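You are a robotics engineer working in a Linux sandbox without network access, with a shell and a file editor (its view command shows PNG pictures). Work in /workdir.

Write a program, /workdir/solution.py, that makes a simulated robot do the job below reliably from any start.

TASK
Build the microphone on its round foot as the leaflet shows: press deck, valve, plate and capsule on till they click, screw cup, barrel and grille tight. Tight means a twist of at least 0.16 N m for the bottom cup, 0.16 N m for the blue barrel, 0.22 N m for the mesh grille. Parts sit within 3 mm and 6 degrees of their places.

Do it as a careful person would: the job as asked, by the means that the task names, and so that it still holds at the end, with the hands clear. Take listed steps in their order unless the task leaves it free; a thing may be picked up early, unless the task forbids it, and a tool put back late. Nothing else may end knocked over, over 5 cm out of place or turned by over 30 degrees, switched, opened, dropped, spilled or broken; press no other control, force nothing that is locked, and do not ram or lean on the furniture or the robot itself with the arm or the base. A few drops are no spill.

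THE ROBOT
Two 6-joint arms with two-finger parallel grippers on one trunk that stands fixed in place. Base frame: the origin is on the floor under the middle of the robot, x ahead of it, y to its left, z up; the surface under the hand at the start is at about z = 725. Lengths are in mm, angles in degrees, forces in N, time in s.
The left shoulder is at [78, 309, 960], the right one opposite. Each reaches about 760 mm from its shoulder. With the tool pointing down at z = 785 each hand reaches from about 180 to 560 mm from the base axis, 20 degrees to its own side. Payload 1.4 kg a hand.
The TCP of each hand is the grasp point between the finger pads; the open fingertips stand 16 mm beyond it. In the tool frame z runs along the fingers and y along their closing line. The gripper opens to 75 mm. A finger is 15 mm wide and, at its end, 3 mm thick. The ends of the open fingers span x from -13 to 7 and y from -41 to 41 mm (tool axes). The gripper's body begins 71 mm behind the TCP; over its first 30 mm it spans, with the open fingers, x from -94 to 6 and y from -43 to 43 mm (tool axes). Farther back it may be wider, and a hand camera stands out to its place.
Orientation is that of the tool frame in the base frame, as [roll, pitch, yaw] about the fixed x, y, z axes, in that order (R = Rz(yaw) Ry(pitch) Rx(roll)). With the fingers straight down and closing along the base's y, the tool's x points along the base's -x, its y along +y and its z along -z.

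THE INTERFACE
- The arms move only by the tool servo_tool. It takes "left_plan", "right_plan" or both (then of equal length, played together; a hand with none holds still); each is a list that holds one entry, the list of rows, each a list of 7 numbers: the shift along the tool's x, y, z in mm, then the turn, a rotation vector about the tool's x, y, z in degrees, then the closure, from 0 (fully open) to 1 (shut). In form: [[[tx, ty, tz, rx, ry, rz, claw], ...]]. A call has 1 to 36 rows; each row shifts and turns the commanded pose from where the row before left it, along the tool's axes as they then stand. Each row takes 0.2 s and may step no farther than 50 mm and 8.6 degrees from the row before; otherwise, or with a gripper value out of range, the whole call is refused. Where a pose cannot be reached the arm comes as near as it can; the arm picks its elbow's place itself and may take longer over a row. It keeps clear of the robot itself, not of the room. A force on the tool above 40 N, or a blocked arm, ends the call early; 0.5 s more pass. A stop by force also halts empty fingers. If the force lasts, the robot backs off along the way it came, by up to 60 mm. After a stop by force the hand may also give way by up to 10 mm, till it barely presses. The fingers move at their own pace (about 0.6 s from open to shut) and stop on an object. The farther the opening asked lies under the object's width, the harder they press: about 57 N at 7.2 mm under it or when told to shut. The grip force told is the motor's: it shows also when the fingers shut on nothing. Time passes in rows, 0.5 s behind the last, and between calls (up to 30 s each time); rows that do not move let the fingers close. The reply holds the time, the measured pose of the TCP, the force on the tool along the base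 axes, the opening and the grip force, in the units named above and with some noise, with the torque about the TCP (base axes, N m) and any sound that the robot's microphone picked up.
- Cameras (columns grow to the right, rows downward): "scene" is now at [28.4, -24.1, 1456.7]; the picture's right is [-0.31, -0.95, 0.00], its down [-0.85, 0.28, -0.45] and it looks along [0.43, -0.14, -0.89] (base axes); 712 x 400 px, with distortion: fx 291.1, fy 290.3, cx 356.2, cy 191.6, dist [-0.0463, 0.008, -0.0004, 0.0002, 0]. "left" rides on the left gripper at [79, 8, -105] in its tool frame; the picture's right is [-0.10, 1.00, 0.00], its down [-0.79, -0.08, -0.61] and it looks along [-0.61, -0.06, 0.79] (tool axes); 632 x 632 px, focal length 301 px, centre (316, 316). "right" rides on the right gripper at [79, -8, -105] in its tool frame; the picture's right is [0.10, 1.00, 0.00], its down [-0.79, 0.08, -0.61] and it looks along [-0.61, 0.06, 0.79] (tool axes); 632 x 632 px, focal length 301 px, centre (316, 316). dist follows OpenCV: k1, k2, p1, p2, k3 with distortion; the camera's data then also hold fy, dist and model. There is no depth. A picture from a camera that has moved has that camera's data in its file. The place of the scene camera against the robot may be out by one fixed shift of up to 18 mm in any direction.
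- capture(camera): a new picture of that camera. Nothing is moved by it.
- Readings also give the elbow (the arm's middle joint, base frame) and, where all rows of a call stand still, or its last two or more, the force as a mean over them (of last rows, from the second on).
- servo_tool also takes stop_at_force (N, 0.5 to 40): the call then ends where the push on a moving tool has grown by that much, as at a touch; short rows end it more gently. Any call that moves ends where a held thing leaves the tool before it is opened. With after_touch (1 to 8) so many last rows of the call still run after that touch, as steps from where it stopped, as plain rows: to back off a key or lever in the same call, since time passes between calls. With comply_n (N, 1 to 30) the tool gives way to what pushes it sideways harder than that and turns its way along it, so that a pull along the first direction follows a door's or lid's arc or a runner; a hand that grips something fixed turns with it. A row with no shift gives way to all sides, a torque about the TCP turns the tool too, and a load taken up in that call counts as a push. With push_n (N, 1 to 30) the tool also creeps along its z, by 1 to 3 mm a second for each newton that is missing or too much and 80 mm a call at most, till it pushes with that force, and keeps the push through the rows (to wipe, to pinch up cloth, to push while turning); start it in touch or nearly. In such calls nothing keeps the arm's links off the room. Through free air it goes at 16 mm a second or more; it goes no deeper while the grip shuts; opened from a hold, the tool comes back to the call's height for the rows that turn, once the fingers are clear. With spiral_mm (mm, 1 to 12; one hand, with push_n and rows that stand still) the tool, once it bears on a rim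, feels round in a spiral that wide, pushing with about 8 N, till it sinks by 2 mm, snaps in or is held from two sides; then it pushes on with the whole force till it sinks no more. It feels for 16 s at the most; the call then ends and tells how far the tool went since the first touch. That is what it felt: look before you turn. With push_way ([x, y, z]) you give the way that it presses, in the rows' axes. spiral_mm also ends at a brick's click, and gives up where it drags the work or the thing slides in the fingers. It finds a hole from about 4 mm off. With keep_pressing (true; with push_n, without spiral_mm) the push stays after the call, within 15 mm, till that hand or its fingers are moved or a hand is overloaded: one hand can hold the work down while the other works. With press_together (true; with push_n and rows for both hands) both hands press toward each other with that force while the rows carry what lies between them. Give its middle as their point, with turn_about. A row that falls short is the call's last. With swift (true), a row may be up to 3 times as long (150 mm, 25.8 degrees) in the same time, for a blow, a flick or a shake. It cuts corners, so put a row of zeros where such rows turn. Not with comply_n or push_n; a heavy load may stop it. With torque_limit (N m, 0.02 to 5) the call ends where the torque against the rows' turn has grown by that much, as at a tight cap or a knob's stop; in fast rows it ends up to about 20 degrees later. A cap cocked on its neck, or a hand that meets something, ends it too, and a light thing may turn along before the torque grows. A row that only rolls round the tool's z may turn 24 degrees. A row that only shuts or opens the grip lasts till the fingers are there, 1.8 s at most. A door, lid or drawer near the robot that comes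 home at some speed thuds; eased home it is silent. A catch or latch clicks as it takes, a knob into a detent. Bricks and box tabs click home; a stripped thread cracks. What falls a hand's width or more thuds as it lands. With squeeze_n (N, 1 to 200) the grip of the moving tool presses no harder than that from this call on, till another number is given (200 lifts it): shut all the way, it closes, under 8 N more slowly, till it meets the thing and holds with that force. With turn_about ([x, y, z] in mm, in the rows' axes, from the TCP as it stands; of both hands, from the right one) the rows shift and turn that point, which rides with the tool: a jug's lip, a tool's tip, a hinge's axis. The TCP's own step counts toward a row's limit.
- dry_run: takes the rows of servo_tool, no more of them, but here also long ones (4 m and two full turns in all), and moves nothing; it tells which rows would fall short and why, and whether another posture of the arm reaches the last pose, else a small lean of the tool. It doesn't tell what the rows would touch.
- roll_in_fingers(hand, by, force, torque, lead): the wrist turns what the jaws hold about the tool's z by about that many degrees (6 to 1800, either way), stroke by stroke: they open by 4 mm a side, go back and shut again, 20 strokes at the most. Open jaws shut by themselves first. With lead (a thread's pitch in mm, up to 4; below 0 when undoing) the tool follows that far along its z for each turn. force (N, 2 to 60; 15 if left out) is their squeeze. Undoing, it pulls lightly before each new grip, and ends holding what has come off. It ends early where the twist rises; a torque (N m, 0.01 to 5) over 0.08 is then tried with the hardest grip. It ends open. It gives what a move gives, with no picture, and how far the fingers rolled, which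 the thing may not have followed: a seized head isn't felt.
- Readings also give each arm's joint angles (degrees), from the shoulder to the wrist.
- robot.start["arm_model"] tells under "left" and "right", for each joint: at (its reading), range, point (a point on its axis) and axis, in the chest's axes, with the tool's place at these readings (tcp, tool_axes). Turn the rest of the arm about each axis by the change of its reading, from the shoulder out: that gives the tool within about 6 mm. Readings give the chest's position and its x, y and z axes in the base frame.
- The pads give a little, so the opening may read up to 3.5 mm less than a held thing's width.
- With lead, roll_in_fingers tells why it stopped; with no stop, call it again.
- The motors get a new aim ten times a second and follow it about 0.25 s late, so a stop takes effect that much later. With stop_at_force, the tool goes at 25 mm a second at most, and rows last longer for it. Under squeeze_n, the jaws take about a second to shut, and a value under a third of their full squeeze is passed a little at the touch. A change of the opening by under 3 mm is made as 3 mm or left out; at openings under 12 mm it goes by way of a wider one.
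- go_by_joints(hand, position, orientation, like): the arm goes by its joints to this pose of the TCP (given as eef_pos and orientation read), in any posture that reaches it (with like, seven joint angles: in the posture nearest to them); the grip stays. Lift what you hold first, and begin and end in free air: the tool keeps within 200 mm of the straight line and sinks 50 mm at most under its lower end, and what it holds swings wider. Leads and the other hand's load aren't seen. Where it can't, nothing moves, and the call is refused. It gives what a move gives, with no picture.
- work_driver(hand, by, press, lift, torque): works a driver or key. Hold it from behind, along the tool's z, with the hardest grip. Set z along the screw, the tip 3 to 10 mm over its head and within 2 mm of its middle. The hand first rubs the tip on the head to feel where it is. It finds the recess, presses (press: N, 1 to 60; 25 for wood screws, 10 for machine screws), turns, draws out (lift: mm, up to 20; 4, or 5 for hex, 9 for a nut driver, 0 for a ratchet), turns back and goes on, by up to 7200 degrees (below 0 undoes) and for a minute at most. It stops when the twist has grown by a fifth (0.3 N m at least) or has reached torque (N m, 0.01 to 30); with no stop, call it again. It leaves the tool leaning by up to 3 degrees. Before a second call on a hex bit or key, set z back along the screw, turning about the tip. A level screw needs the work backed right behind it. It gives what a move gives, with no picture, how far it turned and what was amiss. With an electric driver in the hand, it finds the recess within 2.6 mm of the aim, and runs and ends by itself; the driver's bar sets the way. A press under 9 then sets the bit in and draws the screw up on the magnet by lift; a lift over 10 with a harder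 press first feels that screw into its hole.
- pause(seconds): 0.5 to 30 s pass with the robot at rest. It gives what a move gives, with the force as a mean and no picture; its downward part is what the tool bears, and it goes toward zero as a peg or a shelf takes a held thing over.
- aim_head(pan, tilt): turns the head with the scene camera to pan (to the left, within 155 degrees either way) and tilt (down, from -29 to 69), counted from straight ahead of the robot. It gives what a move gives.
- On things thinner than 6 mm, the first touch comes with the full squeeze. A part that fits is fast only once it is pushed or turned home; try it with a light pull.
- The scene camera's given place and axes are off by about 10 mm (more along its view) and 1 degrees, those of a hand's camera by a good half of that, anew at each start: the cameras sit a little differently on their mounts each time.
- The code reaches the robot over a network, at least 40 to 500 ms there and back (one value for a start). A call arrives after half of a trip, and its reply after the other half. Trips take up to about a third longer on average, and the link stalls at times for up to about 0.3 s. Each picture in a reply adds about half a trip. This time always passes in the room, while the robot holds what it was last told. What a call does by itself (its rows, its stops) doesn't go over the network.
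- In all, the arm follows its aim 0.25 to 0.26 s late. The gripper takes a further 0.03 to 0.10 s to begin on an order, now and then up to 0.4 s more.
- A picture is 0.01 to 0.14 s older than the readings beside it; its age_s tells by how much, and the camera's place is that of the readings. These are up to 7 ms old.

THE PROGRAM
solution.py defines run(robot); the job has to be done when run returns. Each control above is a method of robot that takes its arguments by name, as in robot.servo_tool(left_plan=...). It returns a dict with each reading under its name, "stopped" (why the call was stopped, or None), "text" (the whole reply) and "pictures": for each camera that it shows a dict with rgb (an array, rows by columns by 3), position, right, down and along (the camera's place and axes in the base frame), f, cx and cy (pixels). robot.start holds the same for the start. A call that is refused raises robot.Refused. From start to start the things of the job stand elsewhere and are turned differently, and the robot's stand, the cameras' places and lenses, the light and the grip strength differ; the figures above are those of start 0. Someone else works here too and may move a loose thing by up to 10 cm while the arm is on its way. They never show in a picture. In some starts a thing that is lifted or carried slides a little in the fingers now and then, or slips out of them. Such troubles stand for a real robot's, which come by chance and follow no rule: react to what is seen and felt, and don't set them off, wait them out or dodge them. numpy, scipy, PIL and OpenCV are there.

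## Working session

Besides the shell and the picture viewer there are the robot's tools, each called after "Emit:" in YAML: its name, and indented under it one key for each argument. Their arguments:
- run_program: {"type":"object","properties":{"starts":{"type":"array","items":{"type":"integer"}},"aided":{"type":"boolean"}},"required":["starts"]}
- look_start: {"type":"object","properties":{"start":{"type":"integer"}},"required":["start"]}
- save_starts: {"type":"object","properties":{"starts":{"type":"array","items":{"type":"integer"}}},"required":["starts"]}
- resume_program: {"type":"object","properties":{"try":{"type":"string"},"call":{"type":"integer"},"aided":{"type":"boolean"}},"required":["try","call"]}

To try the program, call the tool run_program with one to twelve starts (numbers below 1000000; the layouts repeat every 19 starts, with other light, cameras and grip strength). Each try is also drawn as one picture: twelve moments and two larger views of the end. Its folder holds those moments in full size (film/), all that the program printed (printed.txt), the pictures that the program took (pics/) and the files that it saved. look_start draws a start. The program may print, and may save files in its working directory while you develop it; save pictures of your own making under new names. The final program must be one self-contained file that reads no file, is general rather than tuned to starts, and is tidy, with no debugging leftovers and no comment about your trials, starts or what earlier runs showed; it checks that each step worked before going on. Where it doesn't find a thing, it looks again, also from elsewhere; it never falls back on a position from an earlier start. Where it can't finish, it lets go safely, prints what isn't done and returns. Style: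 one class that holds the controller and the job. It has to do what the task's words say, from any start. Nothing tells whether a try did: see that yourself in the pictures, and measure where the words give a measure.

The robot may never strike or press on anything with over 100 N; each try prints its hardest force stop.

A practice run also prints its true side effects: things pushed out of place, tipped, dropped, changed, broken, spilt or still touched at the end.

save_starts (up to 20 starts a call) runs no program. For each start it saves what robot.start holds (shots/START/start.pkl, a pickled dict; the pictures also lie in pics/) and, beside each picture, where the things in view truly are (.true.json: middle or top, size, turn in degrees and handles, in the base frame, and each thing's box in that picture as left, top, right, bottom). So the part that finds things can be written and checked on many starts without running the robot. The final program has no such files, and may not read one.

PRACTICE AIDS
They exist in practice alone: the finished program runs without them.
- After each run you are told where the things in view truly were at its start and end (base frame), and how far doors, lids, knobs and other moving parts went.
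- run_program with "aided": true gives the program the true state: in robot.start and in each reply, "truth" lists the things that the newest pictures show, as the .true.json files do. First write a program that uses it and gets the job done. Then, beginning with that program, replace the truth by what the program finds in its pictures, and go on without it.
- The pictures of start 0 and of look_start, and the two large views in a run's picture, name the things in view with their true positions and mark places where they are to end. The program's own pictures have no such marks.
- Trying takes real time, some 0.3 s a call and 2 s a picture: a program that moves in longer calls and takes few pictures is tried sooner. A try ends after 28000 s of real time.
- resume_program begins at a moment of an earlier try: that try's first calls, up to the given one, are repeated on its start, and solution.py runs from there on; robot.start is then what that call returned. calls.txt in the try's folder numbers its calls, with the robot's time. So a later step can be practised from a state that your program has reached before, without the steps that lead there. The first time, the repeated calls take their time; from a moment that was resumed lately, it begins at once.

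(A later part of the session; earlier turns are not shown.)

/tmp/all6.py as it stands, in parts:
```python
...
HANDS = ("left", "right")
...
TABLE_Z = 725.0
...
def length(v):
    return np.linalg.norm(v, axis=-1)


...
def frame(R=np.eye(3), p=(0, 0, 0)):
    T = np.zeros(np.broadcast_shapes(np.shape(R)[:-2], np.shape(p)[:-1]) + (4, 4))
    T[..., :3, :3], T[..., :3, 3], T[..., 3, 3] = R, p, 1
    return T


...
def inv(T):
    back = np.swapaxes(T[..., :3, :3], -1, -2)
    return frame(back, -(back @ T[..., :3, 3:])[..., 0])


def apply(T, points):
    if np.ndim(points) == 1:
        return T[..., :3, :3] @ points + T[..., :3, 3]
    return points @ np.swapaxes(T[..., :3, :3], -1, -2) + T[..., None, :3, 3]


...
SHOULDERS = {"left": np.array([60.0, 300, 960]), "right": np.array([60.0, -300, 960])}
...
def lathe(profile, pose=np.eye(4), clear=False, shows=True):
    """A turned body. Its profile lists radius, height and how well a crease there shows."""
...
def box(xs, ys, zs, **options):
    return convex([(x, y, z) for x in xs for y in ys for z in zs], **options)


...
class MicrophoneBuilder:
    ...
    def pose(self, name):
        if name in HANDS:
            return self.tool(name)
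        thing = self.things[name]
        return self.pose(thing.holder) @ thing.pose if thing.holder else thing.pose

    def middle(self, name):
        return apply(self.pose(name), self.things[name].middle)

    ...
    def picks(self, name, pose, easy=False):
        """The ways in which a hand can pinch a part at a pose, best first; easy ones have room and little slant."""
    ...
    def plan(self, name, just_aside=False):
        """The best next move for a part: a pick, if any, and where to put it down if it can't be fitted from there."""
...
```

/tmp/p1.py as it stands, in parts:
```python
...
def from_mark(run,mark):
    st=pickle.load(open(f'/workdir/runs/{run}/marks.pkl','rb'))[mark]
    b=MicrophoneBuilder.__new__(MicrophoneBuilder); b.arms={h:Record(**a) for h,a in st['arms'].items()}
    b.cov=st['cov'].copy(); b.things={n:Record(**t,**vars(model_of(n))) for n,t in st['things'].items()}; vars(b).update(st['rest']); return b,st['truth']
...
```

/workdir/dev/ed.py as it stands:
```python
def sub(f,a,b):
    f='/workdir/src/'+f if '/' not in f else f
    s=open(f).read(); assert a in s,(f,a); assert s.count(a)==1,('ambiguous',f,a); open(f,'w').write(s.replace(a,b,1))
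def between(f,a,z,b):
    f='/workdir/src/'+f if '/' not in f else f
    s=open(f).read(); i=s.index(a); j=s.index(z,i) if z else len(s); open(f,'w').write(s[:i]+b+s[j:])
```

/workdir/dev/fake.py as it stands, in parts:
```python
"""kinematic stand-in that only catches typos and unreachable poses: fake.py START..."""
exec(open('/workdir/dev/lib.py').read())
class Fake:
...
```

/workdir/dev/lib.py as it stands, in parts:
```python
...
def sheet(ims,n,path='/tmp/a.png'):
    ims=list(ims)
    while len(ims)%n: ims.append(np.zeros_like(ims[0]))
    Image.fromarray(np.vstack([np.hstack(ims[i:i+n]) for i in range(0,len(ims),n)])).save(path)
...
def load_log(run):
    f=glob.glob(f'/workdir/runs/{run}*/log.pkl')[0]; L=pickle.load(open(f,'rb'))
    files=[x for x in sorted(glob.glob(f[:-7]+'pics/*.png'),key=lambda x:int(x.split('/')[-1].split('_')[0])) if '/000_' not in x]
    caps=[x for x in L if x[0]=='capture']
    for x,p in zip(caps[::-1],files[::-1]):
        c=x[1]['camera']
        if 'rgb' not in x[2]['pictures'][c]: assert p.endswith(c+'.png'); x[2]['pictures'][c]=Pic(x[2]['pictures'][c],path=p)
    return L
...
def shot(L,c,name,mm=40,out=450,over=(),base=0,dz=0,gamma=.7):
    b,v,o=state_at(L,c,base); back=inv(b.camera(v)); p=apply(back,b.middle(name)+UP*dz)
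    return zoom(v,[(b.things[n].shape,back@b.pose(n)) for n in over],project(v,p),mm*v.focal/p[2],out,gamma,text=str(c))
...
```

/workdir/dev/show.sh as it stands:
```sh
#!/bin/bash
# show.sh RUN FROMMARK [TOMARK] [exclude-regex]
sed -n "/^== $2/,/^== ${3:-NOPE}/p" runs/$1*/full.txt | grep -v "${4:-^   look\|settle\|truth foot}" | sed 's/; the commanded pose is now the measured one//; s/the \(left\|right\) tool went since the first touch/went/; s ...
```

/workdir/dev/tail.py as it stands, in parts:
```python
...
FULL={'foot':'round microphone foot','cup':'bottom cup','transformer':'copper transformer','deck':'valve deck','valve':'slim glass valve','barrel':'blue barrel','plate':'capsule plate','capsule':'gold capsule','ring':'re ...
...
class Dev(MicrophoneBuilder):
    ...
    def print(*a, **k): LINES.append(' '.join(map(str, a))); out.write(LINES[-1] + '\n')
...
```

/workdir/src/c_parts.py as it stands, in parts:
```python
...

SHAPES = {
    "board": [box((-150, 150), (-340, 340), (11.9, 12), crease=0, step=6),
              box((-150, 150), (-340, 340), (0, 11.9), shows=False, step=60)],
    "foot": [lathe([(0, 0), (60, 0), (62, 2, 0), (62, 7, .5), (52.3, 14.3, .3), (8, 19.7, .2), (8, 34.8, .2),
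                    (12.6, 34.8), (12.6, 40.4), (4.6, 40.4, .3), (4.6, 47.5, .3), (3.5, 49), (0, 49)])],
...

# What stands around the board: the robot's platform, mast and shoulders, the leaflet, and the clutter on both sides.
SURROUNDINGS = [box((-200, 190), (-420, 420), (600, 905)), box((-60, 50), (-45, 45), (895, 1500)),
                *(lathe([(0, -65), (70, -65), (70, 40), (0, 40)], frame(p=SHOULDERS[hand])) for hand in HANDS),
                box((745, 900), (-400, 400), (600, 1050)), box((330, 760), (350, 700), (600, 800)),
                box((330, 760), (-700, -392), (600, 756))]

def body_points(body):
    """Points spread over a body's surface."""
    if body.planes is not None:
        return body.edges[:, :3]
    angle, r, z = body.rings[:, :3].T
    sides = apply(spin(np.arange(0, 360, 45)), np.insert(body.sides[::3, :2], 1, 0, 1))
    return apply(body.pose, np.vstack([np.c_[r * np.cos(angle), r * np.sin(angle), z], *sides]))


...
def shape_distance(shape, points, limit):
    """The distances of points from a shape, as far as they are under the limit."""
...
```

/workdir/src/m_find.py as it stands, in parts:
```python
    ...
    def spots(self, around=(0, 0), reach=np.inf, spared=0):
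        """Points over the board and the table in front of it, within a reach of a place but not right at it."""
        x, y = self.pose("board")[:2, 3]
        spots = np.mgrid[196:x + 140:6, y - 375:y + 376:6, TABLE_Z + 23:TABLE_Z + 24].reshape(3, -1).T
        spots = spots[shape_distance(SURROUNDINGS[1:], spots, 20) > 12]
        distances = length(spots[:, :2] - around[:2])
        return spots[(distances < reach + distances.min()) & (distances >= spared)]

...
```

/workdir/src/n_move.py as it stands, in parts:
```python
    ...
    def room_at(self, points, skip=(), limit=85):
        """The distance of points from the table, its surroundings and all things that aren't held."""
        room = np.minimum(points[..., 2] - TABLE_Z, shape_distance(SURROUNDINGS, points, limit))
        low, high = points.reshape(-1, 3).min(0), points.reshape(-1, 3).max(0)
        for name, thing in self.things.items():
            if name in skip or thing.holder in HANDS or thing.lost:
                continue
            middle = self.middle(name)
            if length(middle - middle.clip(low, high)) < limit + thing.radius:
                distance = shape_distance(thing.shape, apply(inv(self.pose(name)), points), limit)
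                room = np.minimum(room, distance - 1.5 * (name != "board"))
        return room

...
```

View /tmp/a.png

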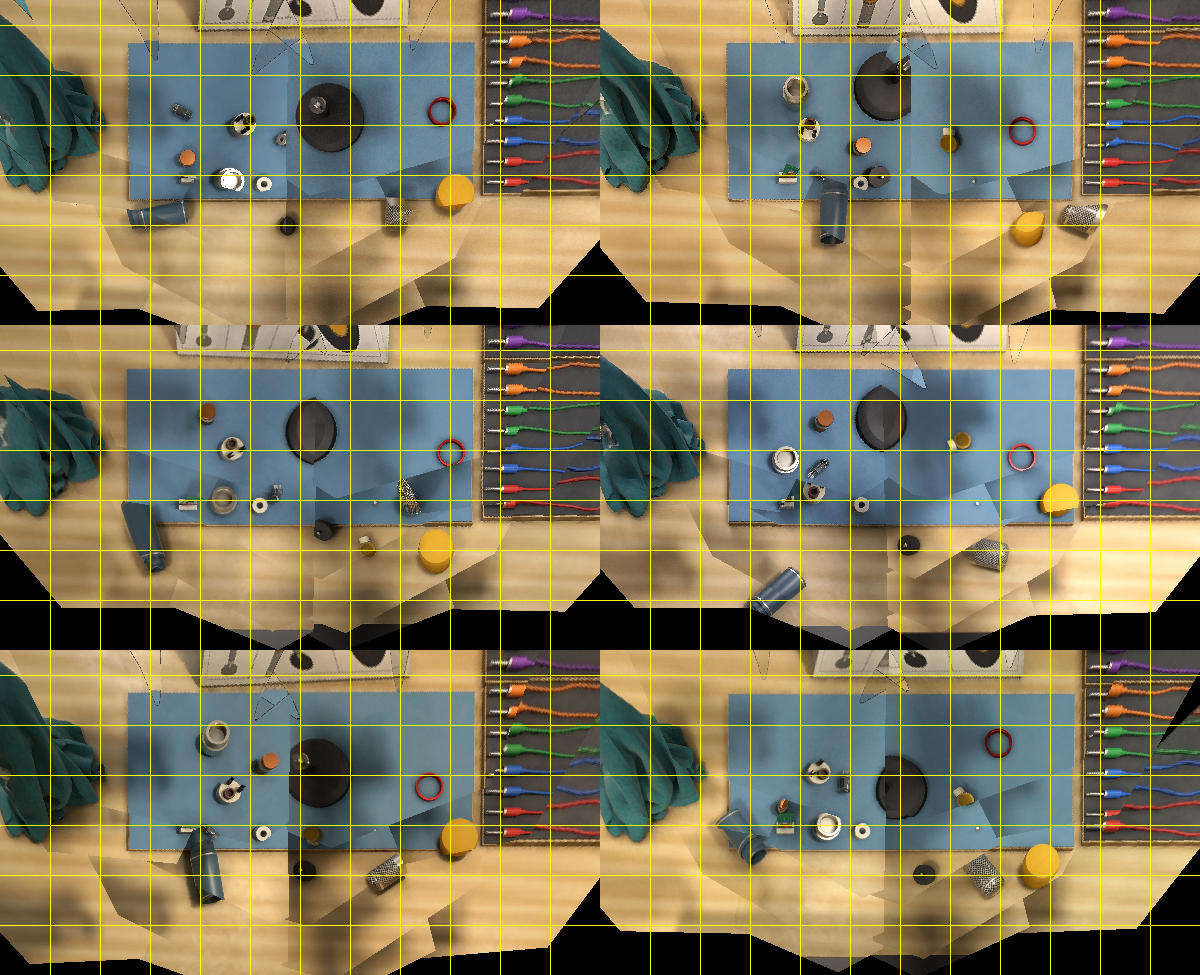

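```bash
cd /workdir; cat > /tmp/e2.py <<'E'
import sys; sys.path.insert(0,'/workdir/dev')
from ed import *
sub('c_parts.py','''              box((-150, 150), (-340, 340), (0, 11.9), shows=False, step=60)],
''','''              box((-150, 150), (-340, 340), (0, 11.9), shows=False, step=60), *CLUTTER],
''')
sub('c_parts.py','''SHAPES = {
''','''# What lies round the board, in its frame: the leaflet behind it, a cloth on its left and a tray of cables on its right.
CLUTTER = [box(*sides, shows=False, step=60) for sides in (
    ((175, 330), (-300, 300), (0, 325)), ((-140, 260), (388, 750), (0, 75)), ((-140, 260), (-750, -360), (0, 31)))]

SHAPES = {
''')
between('c_parts.py',"# What stands around the board","\n\ndef body_points",'''# The robot's platform, mast and shoulders.
TRUNK = [box((-200, 190), (-420, 420), (600, 905)), box((-60, 50), (-45, 45), (895, 1500)),
         *(lathe([(0, -65), (70, -65), (70, 40), (0, 40)], frame(p=SHOULDERS[hand])) for hand in HANDS)]
''')
sub('n_move.py','shape_distance(SURROUNDINGS, points, limit)','shape_distance(TRUNK, points, limit)')
sub('n_move.py','from the table, its surroundings and all things','from the table, the trunk and all things')
sub('m_find.py','''        spots = np.mgrid[196:x + 140:6, y - 375:y + 376:6, TABLE_Z + 23:TABLE_Z + 24].reshape(3, -1).T
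        spots = spots[shape_distance(SURROUNDINGS[1:], spots, 20) > 12]
''','''        spots = np.mgrid[196:x + 140:6, y - 420:y + 421:6, TABLE_Z + 23:TABLE_Z + 24].reshape(3, -1).T
        spots = spots[shape_distance(CLUTTER, apply(inv(self.pose("board")), spots), 30) > 20]
''')
E
python /tmp/e2.py; grep -n "SURROUNDINGS" src/* dev/*.py; cat /tmp/p1.py; W=190 dev/show.sh 022_start83 deck_done valve_in "settle\|truth foot" | head -50;  W=190 dev/show.sh 022_start85 deck_done barrel_held "settle\|truth foot" | head -40
```

```text
exec(open('/workdir/dev/lib.py').read())
def from_mark(run,mark):
    st=pickle.load(open(f'/workdir/runs/{run}/marks.pkl','rb'))[mark]
    b=MicrophoneBuilder.__new__(MicrophoneBuilder); b.arms={h:Record(**a) for h,a in st['arms'].items()}
    b.cov=st['cov'].copy(); b.things={n:Record(**t,**vars(model_of(n))) for n,t in st['things'].items()}; vars(b).update(st['rest']); return b,st['truth']
if __name__=='__main__':
  for s in (64,74):
    b,T=from_mark(f'021_start{s}','deck_done')
    P=b.pose('valve'); print(s,'valve',b.middle('valve'),'axis',P[:3,2],T[FULL['valve']]['centre'],T[FULL['valve']]['tilt'],'stand',b.middle('stand'),b.things['stand'].lost)
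    print({n:int(length(b.middle(n)-b.middle('valve'))) for n in b.things})
    pk=b.picks('valve',P); print(len(pk),[(p.hand[0],int(p.kind[1]),p.slant,int(p.cost)) for p in pk[:12]])
    for p in pk[:3]: print(b.seat_strain('valve',p.hand,p.grasp).min())
== deck_done call 292 t 548.8
 plan valve NONE
 plan valve NONE
 plan valve NONE
 plan valve NONE
Trouble: the valve lies where no hand can take it.
TROUBLE 292 RuntimeError('the valve lies where no hand can take it') lose:1466 < make_room:1939 < fetch:1921 < mount:1799
== trouble292 call 292 t 548.8
 found valv31
 plan valve NONE
 plan valve NONE
 plan valve NONE
 plan valve NONE
Trouble: the valve lies where no hand can take it.
TROUBLE 298 RuntimeError('the valve lies where no hand can take it') lose:1466 < make_room:1939 < fetch:1921 < mount:1799
== trouble298 call 298 t 566.6
 found valv9! E125
 found valv16 E19
 plan valve 1.6s left rank 3 slant 68 steep 18 open 40 cost 41 fit
 look 314 l left 0.88/4/0.0 stand 0.74/6/0.8 foot 0.68/20/1.7 valve 0.14/5/0.0!
 reconsider valve True was 0.00 rival [0.32 0.56] shift [-0.94 17.95 -0.23] turn 135
 pins 0.25 False
 plan valve 1.8s left rank 5 slant 98 steep 6 open 24 cost 58 -> LIE 269,119
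 look 316 l left 0.87/4/0.0 valve 0.53/1/0.8
 pins 1.56 False
 look 318 l left 0.83/4/0.0 valve 0.51/1/0.2
 pins 2.81 False
 grip l (0.0, 40) 16.9 32.6 t 630.7
 look 330 l left 0.82/3/0.0 valve 0.55/2/1.1
 look 335 l left 0.79/3/0.0 barre 0.62/2/0.8 valve 0.54/0/0.1
 grip l (33.8,) 33.5 0.1 t 647.3
 look 340 l left 0.79/3/0.0 barre 0.61/1/0.5 valve 0.51/0/0.5
 pins 3.87 False
 plan valve 1.8s right rank 1 slant -60 steep 30 open 40 cost 36 fit
 look 344 r right 0.75/9/0.0 foot 0.90/4/0.4 valve 0.51/2/2.1
 pins 4.26 False
 look 346 r right 0.76/4/0.0 foot 0.87/4/0.4 valve 0.46/6/1.1
 pins 5.18 False
 grip r (0.0, 40) 16.6 36.8 t 673.1
 look 352 r right 0.73/3/0.0 foot 0.89/3/0.2 valve 0.56/9/2.6
 truth valve [280.0, 112.0, 789.0] yaw -149.0 tilt 90 [778.0, 800.0] {} | est [278.22 104.9 787.42] tilt 89.6
== valve_held call 352 t 675.2
 watch left True 0.3s dist 203 slope 18 bearing -87 q [-18.42 31.32 33.23 3.79 -74.29 -6. ]
 look 358 l left 0.82/3/0.0 foot 0.68/9/1.7 cup 0.71/2/0.3 deck 0.65/2/0.2 valve 0.53/2/1.2
 look 359 r right 0.70/5/0.0 stand 0.79/4/1.5 foot 0.90/9/1.4 cup 0.60/7/1.0 deck 0.61/3/0.3 valve 0.42/2/0.1
 look 361 l left 0.83/3/0.0 foot 0.65/6/0.2 cup 0.70/1/0.1 deck 0.66/2/0.1 valve 0.48/1/0.2
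 look 362 r right 0.67/7/0.0 grill 0.72/10/1.9 stand 0.80/1/0.2 foot 0.95/3/0.3 cup 0.66/1/0.1 deck 0.59/3/0.2 valve 0.45/3/0.2
 rel dipped valve [ 0.32 -0.16 7.07] tilt [0.15 0.63] t 705.7 F [-0.6 -1.1 3.3] [-0.08, -0.04, 0.03] w 16.6
 rel pre-wiggle valve [ 0.18 -0.88 5.21] tilt [-0.22 0.97] t 708.9 F [1.4 0. 5.5] [-0.02, -0.04, -0.02] w 16.6
 rel wiggled valve [ 0.66 -0.88 4.44] tilt [-0.44 1.45] t 713.2 F [0.6 0. 5.9] [0.03, -0.05, -0.04] w 16.6
== deck_done call 247 t 490.1
 plan barrel 1.1s left rank 0 slant 68 steep 21 open 56 cost 26 -> up 300,340
 SLIDE barrel [-2.52 0.25 1.94] [ 0.05 -3.43 -0.68]
 look 249 l left 0.89/0/0.0 valve 0.51/7/2.2 barre 0.71/31/0.0! barre 0.70/1/3.2
 look 251 l left 0.88/0/0.0 stand 0.80/1/0.4 barre 0.71/3/0.7
 grip l (0, 200) 45.8 52.1 t 511.0
 look 259 l left 0.87/8/0.0 valve 0.53/3/1.0 barre 0.70/0/0.3
 look 261 l left 0.89/9/0.0 barre 0.67/0/0.0
 grip l (63,) 62.7 0.0 t 526.8
 look 267 l left 0.88/1/0.0 barre 0.64/24/2.5
 plan barrel 1.3s left rank 0 slant 0 steep 0 open 69 cost 10 fit
 look 269 l left 0.87/1/0.0 card 0.67/13/2.0 trans 0.68/1/0.3 barre 0.60/4/1.6
 look 271 l left 0.89/1/0.0 card 0.67/10/1.0 barre 0.56/4/0.7
 grip l (0, 200) 46.3 51.8 t 548.0
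 look 277 l left 0.84/3/0.0 card 0.66/9/1.1 trans 0.76/1/0.2 stand 0.80/1/0.4 barre 0.22/1/0.0!
 look 278 l left 0.85/3/0.0 card 0.67/5/0.2 trans 0.75/1/0.1 stand 0.83/1/0.2 barre 0.22/1/0.0!
Trouble: the barrel doesn't lie right in the fingers.
TROUBLE 278 RuntimeError("the barrel doesn't lie right in the fingers") take:1498 < fetch:1923 < mount:1799 < persist:1968
== trouble278 call 278 t 550.2
 look 281 l left 0.81/6/0.0 card 0.66/41/0.0! trans 0.81/21/1.2 barre 0.33/7/28.7
 grip l (63,) 62.7 0.0 t 562.4
 look 286 l left 0.90/1/0.0 card 0.63/13/1.7 stand 0.82/1/0.3 barre 0.60/3/4.2
 plan barrel 1.3s left rank 0 slant 0 steep 0 open 69 cost 10 fit
 look 288 l left 0.87/1/0.0 card 0.66/8/1.1 trans 0.79/1/0.2 barre 0.59/3/0.8
 look 290 l left 0.87/1/0.0 card 0.68/13/1.0 barre 0.56/1/0.4
 grip l (0, 200) 46.3 51.5 t 579.7
 look 295 l left 0.86/4/0.0 card 0.66/6/0.8 trans 0.78/1/0.2 barre 0.54/1/0.2
 truth barrel [297.0, 337.0, 833.0] yaw -100.0 tilt 0 [779.0, 887.0] {} | est [295.29 340.02 833.45] tilt 0.5
== barrel_held call 295 t 581.9
```

```bash
cd /workdir; cat > /tmp/c16.py <<'E'
import sys,re; sys.path.insert(0,'/workdir/dev'); sys.path.insert(0,'/tmp')
from p1 import *
b,T=from_mark('022_start83','deck_done')
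P=b.pose('valve'); print('valve',b.middle('valve'),'axis',P[:3,2],T[FULL['valve']],b.pose('board')[:3,3])
print({n:int(length(b.middle(n)-b.middle('valve'))) for n in b.things})
pk=b.picks('valve',P); print(len(pk),[(p.hand[0],int(p.kind[1]),p.slant,int(p.cost)) for p in pk[:12]])
b2,T=from_mark('022_start79','card_done'); pk=b2.picks('barrel',b2.pose('barrel')); print(len(pk),[(p.hand[0],int(p.kind[1]),p.slant,int(p.cost)) for p in pk[:12]]); p,to=b2.plan('barrel'); print(p and (p.kind,p.cost),to)
L=load_log('022_start83'); ims=[shot(L,c,'valve',70,400,['valve','stand']) for c in (314,316,318)]
L=load_log('022_start85'); ims+=[shot(L,c,'barrel',80,400,['barrel']) for c in (271,277,281)]
sheet(ims,3)
E
OMP_NUM_THREADS=1 python /tmp/c16.py;  W=190 dev/show.sh 022_start83 valve_held valve_done "settle\|truth foot\|look" | head -50; grep -n "40\.\|N " runs/022_start83/full.txt | grep "!" | cut -c1-200 | head
```

```text
valve [424.41  76.31 745.58] axis [ 0.43 -0.9   0.03] {'name': 'slim glass valve', 'centre': [424.0, 85.0, 746.0], 'size': [18.0, 18.0, 42.0], 'yaw': -153.0, 'tilt': 90, 'foot_top_z': [735.0, 756.0]} [523.01 -39.32 725.  ]
{'board': 263, 'foot': 176, 'ring': 395, 'windscreen': 384, 'card': 118, 'transformer': 183, 'capsule': 252, 'barrel': 164, 'plate': 309, 'rack': 116, 'cup': 179, 'deck': 187, 'grille': 335, 'valve': 0, 'stand': 32}
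0 []
50 [('l', 0, np.float64(-90.0), 10), ('l', 0, np.float64(-97.5), 11), ('l', 0, np.float64(-105.0), 12), ('l', 0, np.float64(-112.5), 14), ('l', 1, np.float64(-90.0), 14), ('l', 1, np.float64(-97.5), 16), ('l', 1, np.float64(-105.0), 17), ('l', 1, np.float64(-82.5), 18), ('l', 1, np.float64(-112.5), 18), ('l', 2, np.float64(-90.0), 19), ('l', 2, np.float64(-82.5), 20), ('l', 2, np.float64(-97.5), 20)]
(('left', np.float64(0.0), np.float64(-90.0)), np.float64(10.44316700790692)) [[  1.    0.   -0.  260. ]
 [ -0.   -0.   -1.  394. ]
 [ -0.    1.    0.  748.5]
 [  0.    0.    0.    1. ]]
== valve_held call 352 t 675.2
 watch left True 0.3s dist 203 slope 18 bearing -87 q [-18.42 31.32 33.23 3.79 -74.29 -6. ]
 rel dipped valve [ 0.32 -0.16 7.07] tilt [0.15 0.63] t 705.7 F [-0.6 -1.1 3.3] [-0.08, -0.04, 0.03] w 16.6
 rel pre-wiggle valve [ 0.18 -0.88 5.21] tilt [-0.22 0.97] t 708.9 F [1.4 0. 5.5] [-0.02, -0.04, -0.02] w 16.6
 rel wiggled valve [ 0.66 -0.88 4.44] tilt [-0.44 1.45] t 713.2 F [0.6 0. 5.9] [0.03, -0.05, -0.04] w 16.6
 rel pre-wiggle valve [ 0.21 -0.16 2.28] tilt [-0.14 1.49] t 714.3 F [ 1.3 0.3 10.2] [0.03, 0.02, 0.01] w 16.6
 rel wiggled valve [ 0.32 -0.5 1.74] tilt [-0.49 2.11] t 718.8 F [-1.5 -1.4 10.1] [0.06, 0.04, -0.03] w 16.6
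 ! 373 servo_tool 719.8 {'heard': 'snap'}
 rel lean 13 valve [-0.34 -0.5 -1.37] tilt [-0.46 2.49] t 719.8 F [-0.8 0.1 14.8] [0.04, 0.01, -0.01] w 16.6
 rel pre-wiggle valve [-0.34 -0.5 -1.37] tilt [-0.46 2.49] t 719.8 F [-0.8 0.1 14.8] [0.04, 0.01, -0.01] w 16.6
 rel wiggled valve [-0.35 -0.79 -1.53] tilt [-0.48 2.69] t 724.2 F [ 0.1 -0.2 14.8] [0.04, 0.02, 0.04] w 16.6
 rel entered valve [-0. 0.48 -0.36] tilt [-0.13 2.83] t 724.2 F [ 0.1 -0.2 14.8] [0.04, 0.02, 0.04] w 16.6
== valve_in call 376 t 724.2
 grip r (29.8,) 29.5 0.2 t 729.0
 rel left valve [0.08 0.23 0.05] tilt [0. 2.48] t 730.9
 truth valve [282.0, -18.0, 831.0] yaw -37.0 tilt 3 [809.0, 853.0] {} | est [280.2 -23.63 831.63] tilt 2.0
== valve_left call 381 t 730.9
== valve_done call 381 t 730.9
500:   ! 667 servo_tool 1242.8 {'stopped in row 1 (right hand)': 'the force on the tool passed its limit at 40 N (the readings are from after the stop); the commanded pose is now the measured one'}
```

View /tmp/a.png

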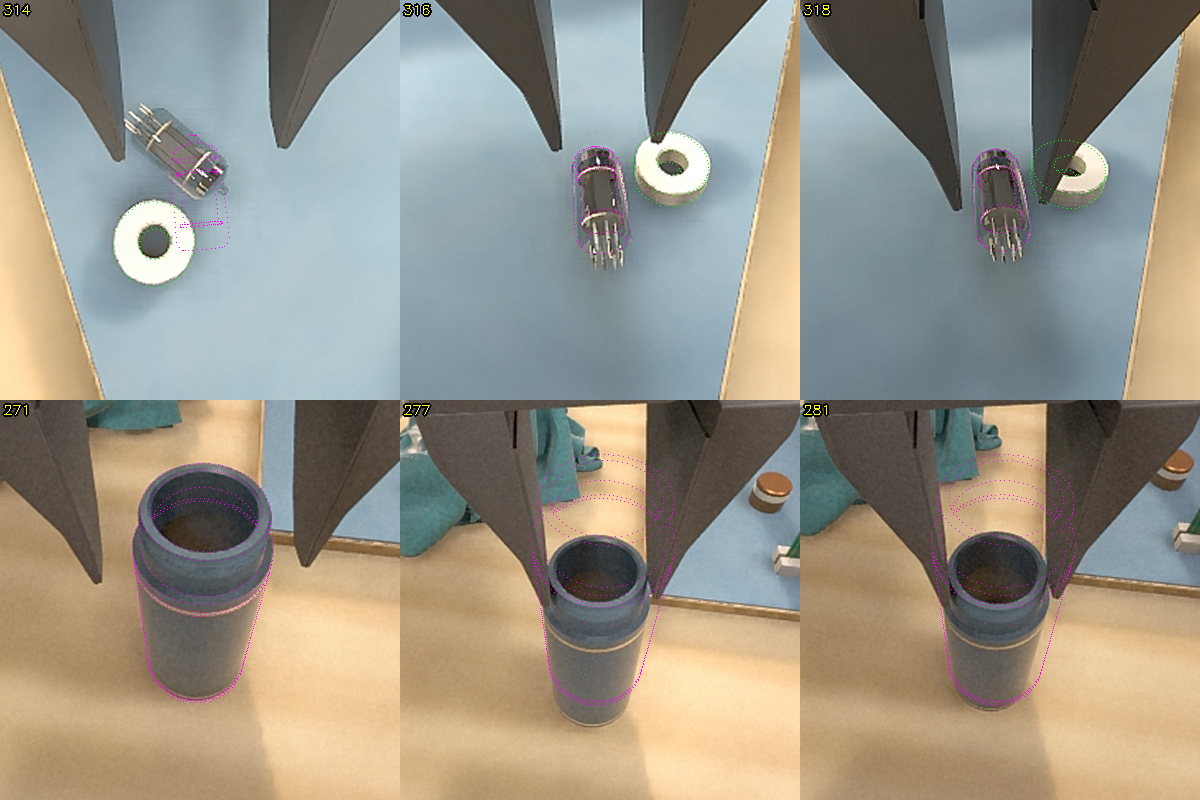

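```bash
cd /workdir; sed -n 485,506p runs/022_start83/full.txt | cut -c1-200; W=170 dev/show.sh 022_start79 deck_done valve_done "settle\|truth foot\|look\|pins" | grep -v "pre-wig" | head -70
```

```text
   look 650 r right 0.75/1/0.0 winds 0.84/1/0.1 grill 0.51/0/0.0 capsu 0.75/1/0.0 foot 0.68/0/0.0 cup 0.71/1/0.0 barre 0.62/1/0.0 plate 0.61/5/0.6
   rel left plate [-0.21  0.2   0.35] tilt [0.19 1.01] t 1205.8
   truth plate [283.0, -23.0, 897.0] yaw 30.0 tilt 0 [885.0, 908.0] {} | est [279.6  -29.26 897.62] tilt 1.0
   truth foot [283.0, -23.0, 749.0] yaw 170.0 tilt 0 [725.0, 774.0] {} | est [281.11 -29.39 749.15] tilt 0.3
== plate_left call 650 t 1205.8
== plate_done call 650 t 1205.8
   plan capsule 1.6s right rank 1 slant -98 steep 0 open 52 cost 20 -> LIE 260,-360
   look 654 r right 0.84/4/0.0 foot 0.86/9/1.5 grill 0.52/4/0.6 capsu 0.74/1/0.1
   look 656 r right 0.87/2/0.0 foot 0.82/9/0.9 grill 0.58/2/0.3 capsu 0.76/1/0.1
   settle r 0 calls miss 0.84 -> 0.84 [ 0.75  0.09 -0.5 ] t 1225.4
   settle r 0 calls miss 0.76 -> 0.76 [0.56 0.46 0.31] t 1227.3
   grip r (0.0, 200) 28.4 54.0 t 1229.0
   look 661 r right 0.79/12/0.0 foot 0.85/4/0.7 grill 0.58/1/0.3 capsu 0.75/4/0.7
   look 663 r right 0.81/17/0.0 grill 0.47/18/2.5 winds 0.84/4/0.5 capsu 0.76/5/0.1
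   settle r 1 calls miss 2.81 -> 1.13 [0.96 0.56 0.31] t 1239.8
   ! 667 servo_tool 1242.8 {'stopped in row 1 (right hand)': 'the force on the tool passed its limit at 40 N (the readings are from after the stop); the commanded pose is now the measured one'}
   grip r (45.8,) 45.4 0.2 t 1242.8
   look 669 r right 0.86/6/0.0 grill 0.40/13/0.0! winds 0.83/10/1.4 capsu 0.60/4/1.3
   plan capsule 0.3s right rank 1 slant 90 steep 8 open 52 cost 21 fit
   look 672 r right 0.87/1/0.0 winds 0.86/1/0.4 grill 0.56/1/0.1 capsu 0.73/4/0.3
   look 674 r right 0.88/1/0.0 winds 0.82/2/0.4 capsu 0.76/3/0.6
   settle r 0 calls miss 1.14 -> 1.14 [0.82 0.78 0.13] t 1261.1
== deck_done call 314 t 515.3
 plan valve 3.4s left rank 2 slant -90 steep 2 open 27 cost 40 -> LIE 359,171
 plan valve 2.2s left rank 1 slant 90 steep 2 open 40 cost 24 -> LIE 340,182
 grip l (0.0, 40) 16.8 33.9 t 543.2
 grip l (33.8,) 33.6 0.0 t 557.6
 plan valve 1.8s left rank 2 slant 68 steep 23 open 40 cost 29 fit
 grip l (0.0, 40) 16.8 34.6 t 579.3
 truth valve [340.0, 158.0, 789.0] yaw 179.0 tilt 92 [777.0, 802.0] {} | est [339.72 161.64 789.32] tilt 87.9
== valve_held call 351 t 581.3
 watch right True 0.3s dist 198 slope 7 bearing 90 q [ 21.75 29.88 25.57 38.57 61.33 -44.94]
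 rel dipped valve [ 1.05 -0.76 3.56] tilt [-0.45 0.22] t 602.1 F [-0.5 1.7 1.5] [0.0, -0.01, 0.0] w 16.8
 rel wiggled valve [0.26 0.99 1.99] tilt [ 0.63 -0.67] t 609.1 F [0.4 0.1 7. ] [-0.02, 0.0, 0.06] w 16.8
 rel wiggled valve [-0.42 1.97 2.33] tilt [ 1.37 -1.19] t 614.3 F [1.2 0. 9.9] [-0.05, 0.03, 0.01] w 16.8
 rel lean 13 valve [0.31 2.15 2.38] tilt [ 1.55 -1.43] t 615.3 F [ 0.9 0.3 14.9] [-0.01, 0.04, 0.06] w 16.8
 rel wiggled valve [0.16 2.26 2.1 ] tilt [ 1.68 -1.5 ] t 619.5 F [-0.2 -0.2 14.7] [-0.08, -0.02, 0.02] w 16.8
 rel lean 17 valve [2.31 1.75 1.07] tilt [ 1.53 -1.57] t 620.5 F [-0.2 0.5 19.5] [-0.04, 0.0, 0.08] w 16.8
 rel wiggled valve [1.68 2.03 1.12] tilt [ 1.67 -1.68] t 624.7 F [-0.6 -0.4 18.5] [-0.1, 0.04, 0.05] w 16.8
 rel lean 20 valve [ 3.2 1.62 -1.27] tilt [ 1.58 -1.73] t 625.5 F [ 0.9 -0.9 20.2] [-0.17, 0.07, -0.04] w 16.8
 rel wiggled valve [ 2.99 1.54 -1.67] tilt [ 1.65 -1.72] t 629.7 F [-0.3 -0.9 20.6] [-0.17, 0.06, 0.0] w 16.8
 SLIDE foot [-4.2 1.22 -2.65] [ 0.26 0.72 -0. ]
 SLIDE foot [ 4.15 -1.11 2.17] [ 0.26 -0.72 -0. ]
 rel dipped valve [ 1.31 -0.79 4.31] tilt [-0.74 0.48] t 647.3 F [-0.5 0. 1.4] [0.03, -0.03, 0.03] w 16.8
 rel wiggled valve [0.34 1.72 1.59] tilt [ 0.67 -0.82] t 654.2 F [-0.6 -1.6 7.1] [0.02, 0.06, 0.01] w 16.8
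 rel wiggled valve [-0.57 2.44 2.03] tilt [ 1.27 -1.19] t 659.4 F [-0.5 -0.1 10.7] [-0.03, 0.05, -0.01] w 16.8
 rel lean 13 valve [0.33 2.52 2.01] tilt [ 1.18 -1.31] t 660.5 F [-0.5 0.7 16.4] [-0.03, 0.08, 0.02] w 16.8
 rel wiggled valve [-0.18 2.87 1.73] tilt [ 1.48 -1.53] t 664.7 F [-0.7 -0.3 14.5] [-0.1, 0.02, 0.05] w 16.8
 rel lean 17 valve [2.44 2.33 0.69] tilt [ 1.17 -1.57] t 665.7 F [-0.8 -0.1 19.6] [-0.1, 0.0, 0.01] w 16.8
 rel wiggled valve [2.05 2.62 0.86] tilt [ 1.39 -1.75] t 669.9 F [ 0. 0.4 19.9] [-0.1, 0.02, 0.07] w 16.8
 rel lean 20 valve [ 3.26 2.58 -0.12] tilt [ 1.21 -1.82] t 670.7 F [ 1.2 0.3 22.3] [-0.12, 0.02, -0.04] w 16.8
 rel wiggled valve [ 3.57 2.5 -0.81] tilt [ 1.41 -1.96] t 674.9 F [ 1.1 -0.5 21. ] [-0.2, 0.08, -0.03] w 16.8
 SLIDE foot [-4.63 1. -1.4 ] [-0.33 0.78 0. ]
 SLIDE foot [ 4.48 -0.41 1.03] [ 0.4 -0.67 -0. ]
 rel dipped valve [ 0.64 -0.93 3.57] tilt [-0.6 -0.1] t 688.5 F [-0.7 -0.2 1.5] [-0.04, -0.03, -0.02] w 16.8
 rel wiggled valve [0.46 1.45 1.86] tilt [ 0.69 -0.72] t 695.5 F [0.9 0.4 6.8] [-0.01, 0.03, 0.0] w 16.8
 rel wiggled valve [-0.45 2.34 2.89] tilt [ 1.47 -1.23] t 700.7 F [ 1.3 0.4 11.8] [0.0, 0.04, 0.02] w 16.8
 rel lean 13 valve [0.46 2.49 2.66] tilt [ 1.42 -1.37] t 701.7 F [ 1. 1.1 15.3] [-0.07, 0.08, 0.02] w 16.8
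 rel wiggled valve [0.15 2.65 2.35] tilt [ 1.77 -1.55] t 705.9 F [-2. 0.2 14.3] [-0.1, -0.02, 0.02] w 16.8
 rel lean 17 valve [2.01 2.41 1.74] tilt [ 1.56 -1.62] t 706.9 F [-1.7 0.5 20.7] [-0.08, 0.04, 0.05] w 16.8
 rel wiggled valve [1.96 2.53 1.57] tilt [ 1.75 -1.8 ] t 711.0 F [-0.6 -0.5 19.1] [-0.06, 0.05, 0.04] w 16.8
 rel lean 20 valve [ 3.49 2.19 -0.65] tilt [ 1.35 -1.76] t 711.9 F [ 2.5 -1.7 21.1] [-0.12, 0.06, -0.02] w 16.8
 rel wiggled valve [ 3.43 2.25 -0.84] tilt [ 1.69 -1.95] t 716.1 F [ 1.2 -0.5 20.7] [-0.16, 0.06, -0.03] w 16.8
 SLIDE foot [-5.66 -1.92 -1.67] [1.18 0.33 0.01]
 SLIDE foot [5.79 2.1 1.34] [-1.05 -0.28 -0.01]
 rel dipped valve [-0. -1.13 2.63] tilt [-0.65 0.53] t 734.7 F [-1. 0.8 1.9] [0.01, 0.0, 0.02] w 16.8
 rel wiggled valve [0.39 2.12 1.66] tilt [ 0.43 -0.78] t 741.6 F [0.3 0.9 6.8] [0.04, 0.03, 0.01] w 16.8
 rel wiggled valve [-0.22 3.09 2.53] tilt [ 1.05 -1.23] t 746.8 F [ 0.2 0.7 11.2] [-0.05, 0.01, -0.05] w 16.8
 rel lean 13 valve [0.64 3.34 2.41] tilt [ 1. -1.37] t 747.8 F [ 0.1 0.1 15.6] [0.02, 0.06, 0.04] w 16.8
 rel wiggled valve [0.57 3.55 2.15] tilt [ 1.28 -1.58] t 752.0 F [-0.9 0.2 15.1] [-0.06, 0.0, 0.02] w 16.8
 rel lean 17 valve [2.69 3.11 1.05] tilt [ 0.98 -1.6 ] t 753.0 F [-0.5 2. 21.4] [-0.01, 0.04, 0.04] w 16.8
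 rel wiggled valve [2.38 3.3 1.09] tilt [ 1.22 -1.81] t 757.2 F [-0.6 -0.1 19.2] [-0.06, 0.03, -0.02] w 16.8
 rel lean 20 valve [ 4. 3.05 -1.47] tilt [ 0.91 -1.8 ] t 758.0 F [ 2.9 -0.4 20.7] [-0.16, 0.09, -0.02] w 16.8
 rel wiggled valve [ 4.03 3.07 -1.75] tilt [ 1.15 -1.95] t 762.2 F [ 0.9 -0.3 20.6] [-0.19, 0.05, -0.02] w 16.8
 SLIDE foot [-5.36 1.07 -2.49] [-0.08 0.9 0. ]
 SLIDE foot [ 5.44 -0.66 2.23] [ 0.33 -0.95 -0.01]
 rel dipped valve [ 2.54 -0.34 3.32] tilt [-0.48 0.69] t 776.1 F [-1.5 0. 2.4] [0.03, -0.01, -0.01] w 16.8
 rel wiggled valve [0.77 2.24 2.06] tilt [ 0.51 -0.69] t 783.0 F [0.3 0.7 6.6] [0.0, 0.05, 0.01] w 16.8
 rel wiggled valve [0.17 3.19 2.68] tilt [ 1.05 -1.2 ] t 788.2 F [-0.3 0.5 10.8] [-0.02, 0.04, 0.01] w 16.8
 rel lean 13 valve [1.12 3.25 2.59] tilt [ 1.08 -1.35] t 789.2 F [-0.7 0.3 15.6] [-0.04, 0.03, 0.04] w 16.8
 rel wiggled valve [1.04 3.39 2.33] tilt [ 1.31 -1.56] t 793.4 F [-1.2 0.5 16.3] [-0.02, -0.01, 0.07] w 16.8
 rel lean 17 valve [3.18 2.8 1.4 ] tilt [ 1.12 -1.59] t 794.4 F [ 0.2 1.3 19.7] [0.0, 0.03, 0.0] w 16.8
 rel wiggled valve [2.73 3.07 1.39] tilt [ 1.33 -1.79] t 798.5 F [-0.8 0.1 18.9] [-0.08, 0.0, 0.04] w 16.8
 rel lean 20 valve [ 3.98 3.02 -0.74] tilt [ 0.92 -1.76] t 799.3 F [ 0.2 -0.2 21. ] [-0.11, 0.0, 0.0] w 16.8
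 rel wiggled valve [ 4.01 2.88 -1.09] tilt [ 1.24 -1.87] t 803.5 F [ 0. -2.4 19.2] [-0.17, 0.05, -0.04] w 16.8
 SLIDE foot [-5.43 0.59 -2.05] [-0.21 0.93 0. ]
 SLIDE foot [ 5.24 -0.39 1.67] [ 0.33 -0.79 -0.01]
 rel dipped valve [ 2.1 -2.69 2.9 ] tilt [-1.06 0.65] t 824.8 F [-0.4 0.4 1.4] [-0.03, 0.05, -0.01] w 16.8
 rel dipped valve [0.7 1.35 3.95] tilt [-0.28 0.21] t 834.8 F [-0.2 -0.3 1.9] [0.02, 0.0, -0.05] w 16.8
 rel wiggled valve [1.05 2.18 1.95] tilt [ 0.2 -0.88] t 841.8 F [-0.8 -0.5 4.8] [-0.03, 0.04, 0.05] w 16.8
 rel wiggled valve [0.22 3.19 2.8 ] tilt [ 0.9 -1.38] t 847.0 F [ 0.4 -0.8 11. ] [-0.02, 0.06, 0.08] w 16.8
 rel lean 13 valve [1.26 3.37 2.87] tilt [ 0.71 -1.46] t 848.0 F [-0.1 0.3 16.6] [0.01, 0.03, 0.07] w 16.8
```

```bash
cd /workdir; W=170 dev/show.sh 022_start79 valve_held trouble "settle\|truth foot\|pins\|rel " | head -14; W=170 dev/show.sh 022_start79 trouble519 valve_done "settle\|truth foot\|pins\|look\|pre-wig" | head -40; cat > /tmp/c17.py <<'E'
import sys,re; sys.path.insert(0,'/workdir/dev'); sys.path.insert(0,'/tmp')
from lib import *
L=load_log('022_start79'); caps=[i for i,x in enumerate(L) if x[0]=='capture' and 352<i<400][:6]
ims=[shot(L,c,'valve',32,400,['valve','deck'],dz=-10) for c in caps]
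L=load_log('022_start83'); ims+=[shot(L,c,'capsule',90,400,['capsule','grille']) for c in (663,669,672)]
sheet(ims,3)
for i in range(663,669): print(i,L[i][0],{k:v for k,v in L[i][2].items() if k in('right_eef_pos','right_force','right_joint angles','right_torque')})
E
OMP_NUM_THREADS=1 python /tmp/c17.py
```

```text
== valve_held call 351 t 581.3
 watch right True 0.3s dist 198 slope 7 bearing 90 q [ 21.75 29.88 25.57 38.57 61.33 -44.94]
 look 356 l left 0.50/9/0.0! foot 0.74/9/2.6 cup 0.58/1/0.2 deck 0.49/4/0.3 valve 0.47/1/0.2
 look 357 r right 0.75/0/0.0 capsu 0.82/9/1.8 foot 0.63/14/1.8 cup 0.60/1/0.2 deck 0.57/1/0.1 valve 0.43/2/0.9
 look 359 l left 0.53/11/0.0! foot 0.68/0/0.2 cup 0.44/6/0.1 deck 0.48/3/0.2 valve 0.55/1/0.1
 look 360 r right 0.76/0/0.0 capsu 0.82/3/0.3 foot 0.66/5/0.2 cup 0.57/1/0.1 deck 0.55/2/0.1 valve 0.41/3/0.2
 SLIDE foot [-4.2 1.22 -2.65] [ 0.26 0.72 -0. ]
 look 377 l left 0.51/8/0.0! foot 0.36/91/0.0! foot 0.58/1/5.2 cup 0.45/9/0.1 deck 0.43/4/0.1 valve 0.35/5/1.5
 SLIDE foot [ 4.15 -1.11 2.17] [ 0.26 -0.72 -0. ]
 look 378 r right 0.77/0/0.0 capsu 0.79/4/0.5 foot 0.69/53/0.0! foot 0.69/1/4.8 cup 0.61/3/0.4 deck 0.56/1/0.2 valve 0.26/9/0.0!
 look 381 l left 0.56/7/0.0! foot 0.68/9/1.7 cup 0.50/8/0.4 deck 0.50/8/0.4 valve 0.52/13/1.6
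 look 382 r right 0.76/0/0.0 capsu 0.80/2/0.2 foot 0.68/2/0.2 cup 0.58/6/0.2 deck 0.58/3/0.2 valve 0.46/10/0.5
 look 384 l left 0.55/7/0.0! foot 0.66/6/0.6 cup 0.51/4/0.2 deck 0.50/10/0.3 valve 0.51/13/0.2
 look 385 r right 0.76/0/0.0 capsu 0.79/1/0.1 foot 0.68/1/0.1 cup 0.60/2/0.0 deck 0.57/0/0.0 valve 0.40/3/0.2
== trouble519 call 519 t 867.9
 grip l (33.8,) 33.9 0.0 t 890.4
 plan valve 4.0s left rank 2 slant -90 steep 2 open 40 cost 25 -> LIE 359,171
 grip l (0.0, 40) 16.8 34.8 t 911.0
 grip l (33.8,) 33.6 0.0 t 926.0
 plan valve 1.7s right rank 1 slant -68 steep 23 open 40 cost 34 fit
 grip r (0.0, 40) 16.4 34.6 t 953.2
 truth valve [336.0, 159.0, 790.0] yaw -60.0 tilt 91 [778.0, 801.0] {} | est [335.87 159.46 789.96] tilt 91.3
== valve_held call 568 t 955.2
 watch left True 0.4s dist 225 slope 20 bearing -93 q [-30.7 11.42 34.89 33.56 -39.47 48.62]
 rel dipped valve [-0.21 -1.19 5.59] tilt [-0.18 -0.24] t 982.7 F [-1.8 -1.6 3.3] [-0.03, -0.05, 0.03] w 16.8
 rel wiggled valve [ 0.85 -1.65 4.79] tilt [-1.75 2.12] t 989.8 F [-1.4 0.2 6. ] [0.02, 0.08, 0.0] w 16.8
 rel wiggled valve [ 1.05 -1.53 3.07] tilt [-2.31 3.09] t 995.0 F [-0.2 0.1 11. ] [0.08, -0.02, 0.01] w 16.8
 ! 592 servo_tool 996.0 {'heard': 'snap'}
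 rel lean 13 valve [ 0.38 -1.7 0.14] tilt [-2.23 3.42] t 996.0 F [ 1.4 0.7 14.1] [0.03, -0.04, 0.02] w 16.8
 rel wiggled valve [ 0.42 -2.04 0. ] tilt [-2.38 3.75] t 1000.2 F [ 0.3 0.8 14.7] [0.04, -0.06, 0.05] w 16.8
 rel entered valve [ 0.64 -0.04 -0.09] tilt [-2.28 2.6 ] t 1000.2 F [ 0.3 0.8 14.7] [0.04, -0.06, 0.05] w 16.8
== valve_in call 595 t 1000.2
 grip r (29.8,) 29.7 0.0 t 1004.3
 rel left valve [0.13 0.97 0.19] tilt [-0.47 0.94] t 1006.1
 truth valve [278.0, -4.0, 831.0] yaw -127.0 tilt 3 [809.0, 853.0] {} | est [275.93 -3.11 831.62] tilt 0.8
== valve_left call 600 t 1006.1
== valve_done call 600 t 1006.1
663 capture {}
664 servo_tool {'right_eef_pos': [262.7, -323.0, 749.3], 'right_force': [0.7, 0.2, 1.1], 'right_torque': [-0.02, 0.06, -0.09], 'right_joint angles': [-17.2, 20.0, 0.0, 144.3, 20.8, 91.4, 73.8]}
665 servo_tool {'right_eef_pos': [264.7, -322.8, 748.8], 'right_force': [0.9, 0.7, 0.7], 'right_torque': [0.0, 0.07, -0.02], 'right_joint angles': [-17.3, 20.0, 0.0, 144.4, 20.2, 91.1, 73.8]}
666 servo_tool {'right_eef_pos': [262.2, -320.5, 740.5], 'right_force': [-1.5, -0.8, 7.8], 'right_torque': [0.02, 0.03, 0.07], 'right_joint angles': [-16.8, 22.1, 0.0, 144.8, 18.3, 91.2, 73.9]}
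667 servo_tool {'right_eef_pos': [261.6, -320.3, 739.4], 'right_force': [0.1, -2.0, 4.8], 'right_torque': [-0.01, -0.2, -0.08], 'right_joint angles': [-16.9, 22.4, 0.0, 144.8, 18.1, 91.2, 73.8]}
668 servo_tool {'right_eef_pos': [263.2, -321.1, 785.5], 'right_force': [0.0, -0.9, -2.3], 'right_torque': [0.0, -0.06, -0.01], 'right_joint angles': [-16.9, 11.5, 0.0, 142.5, 31.0, 91.1, 73.8]}
```

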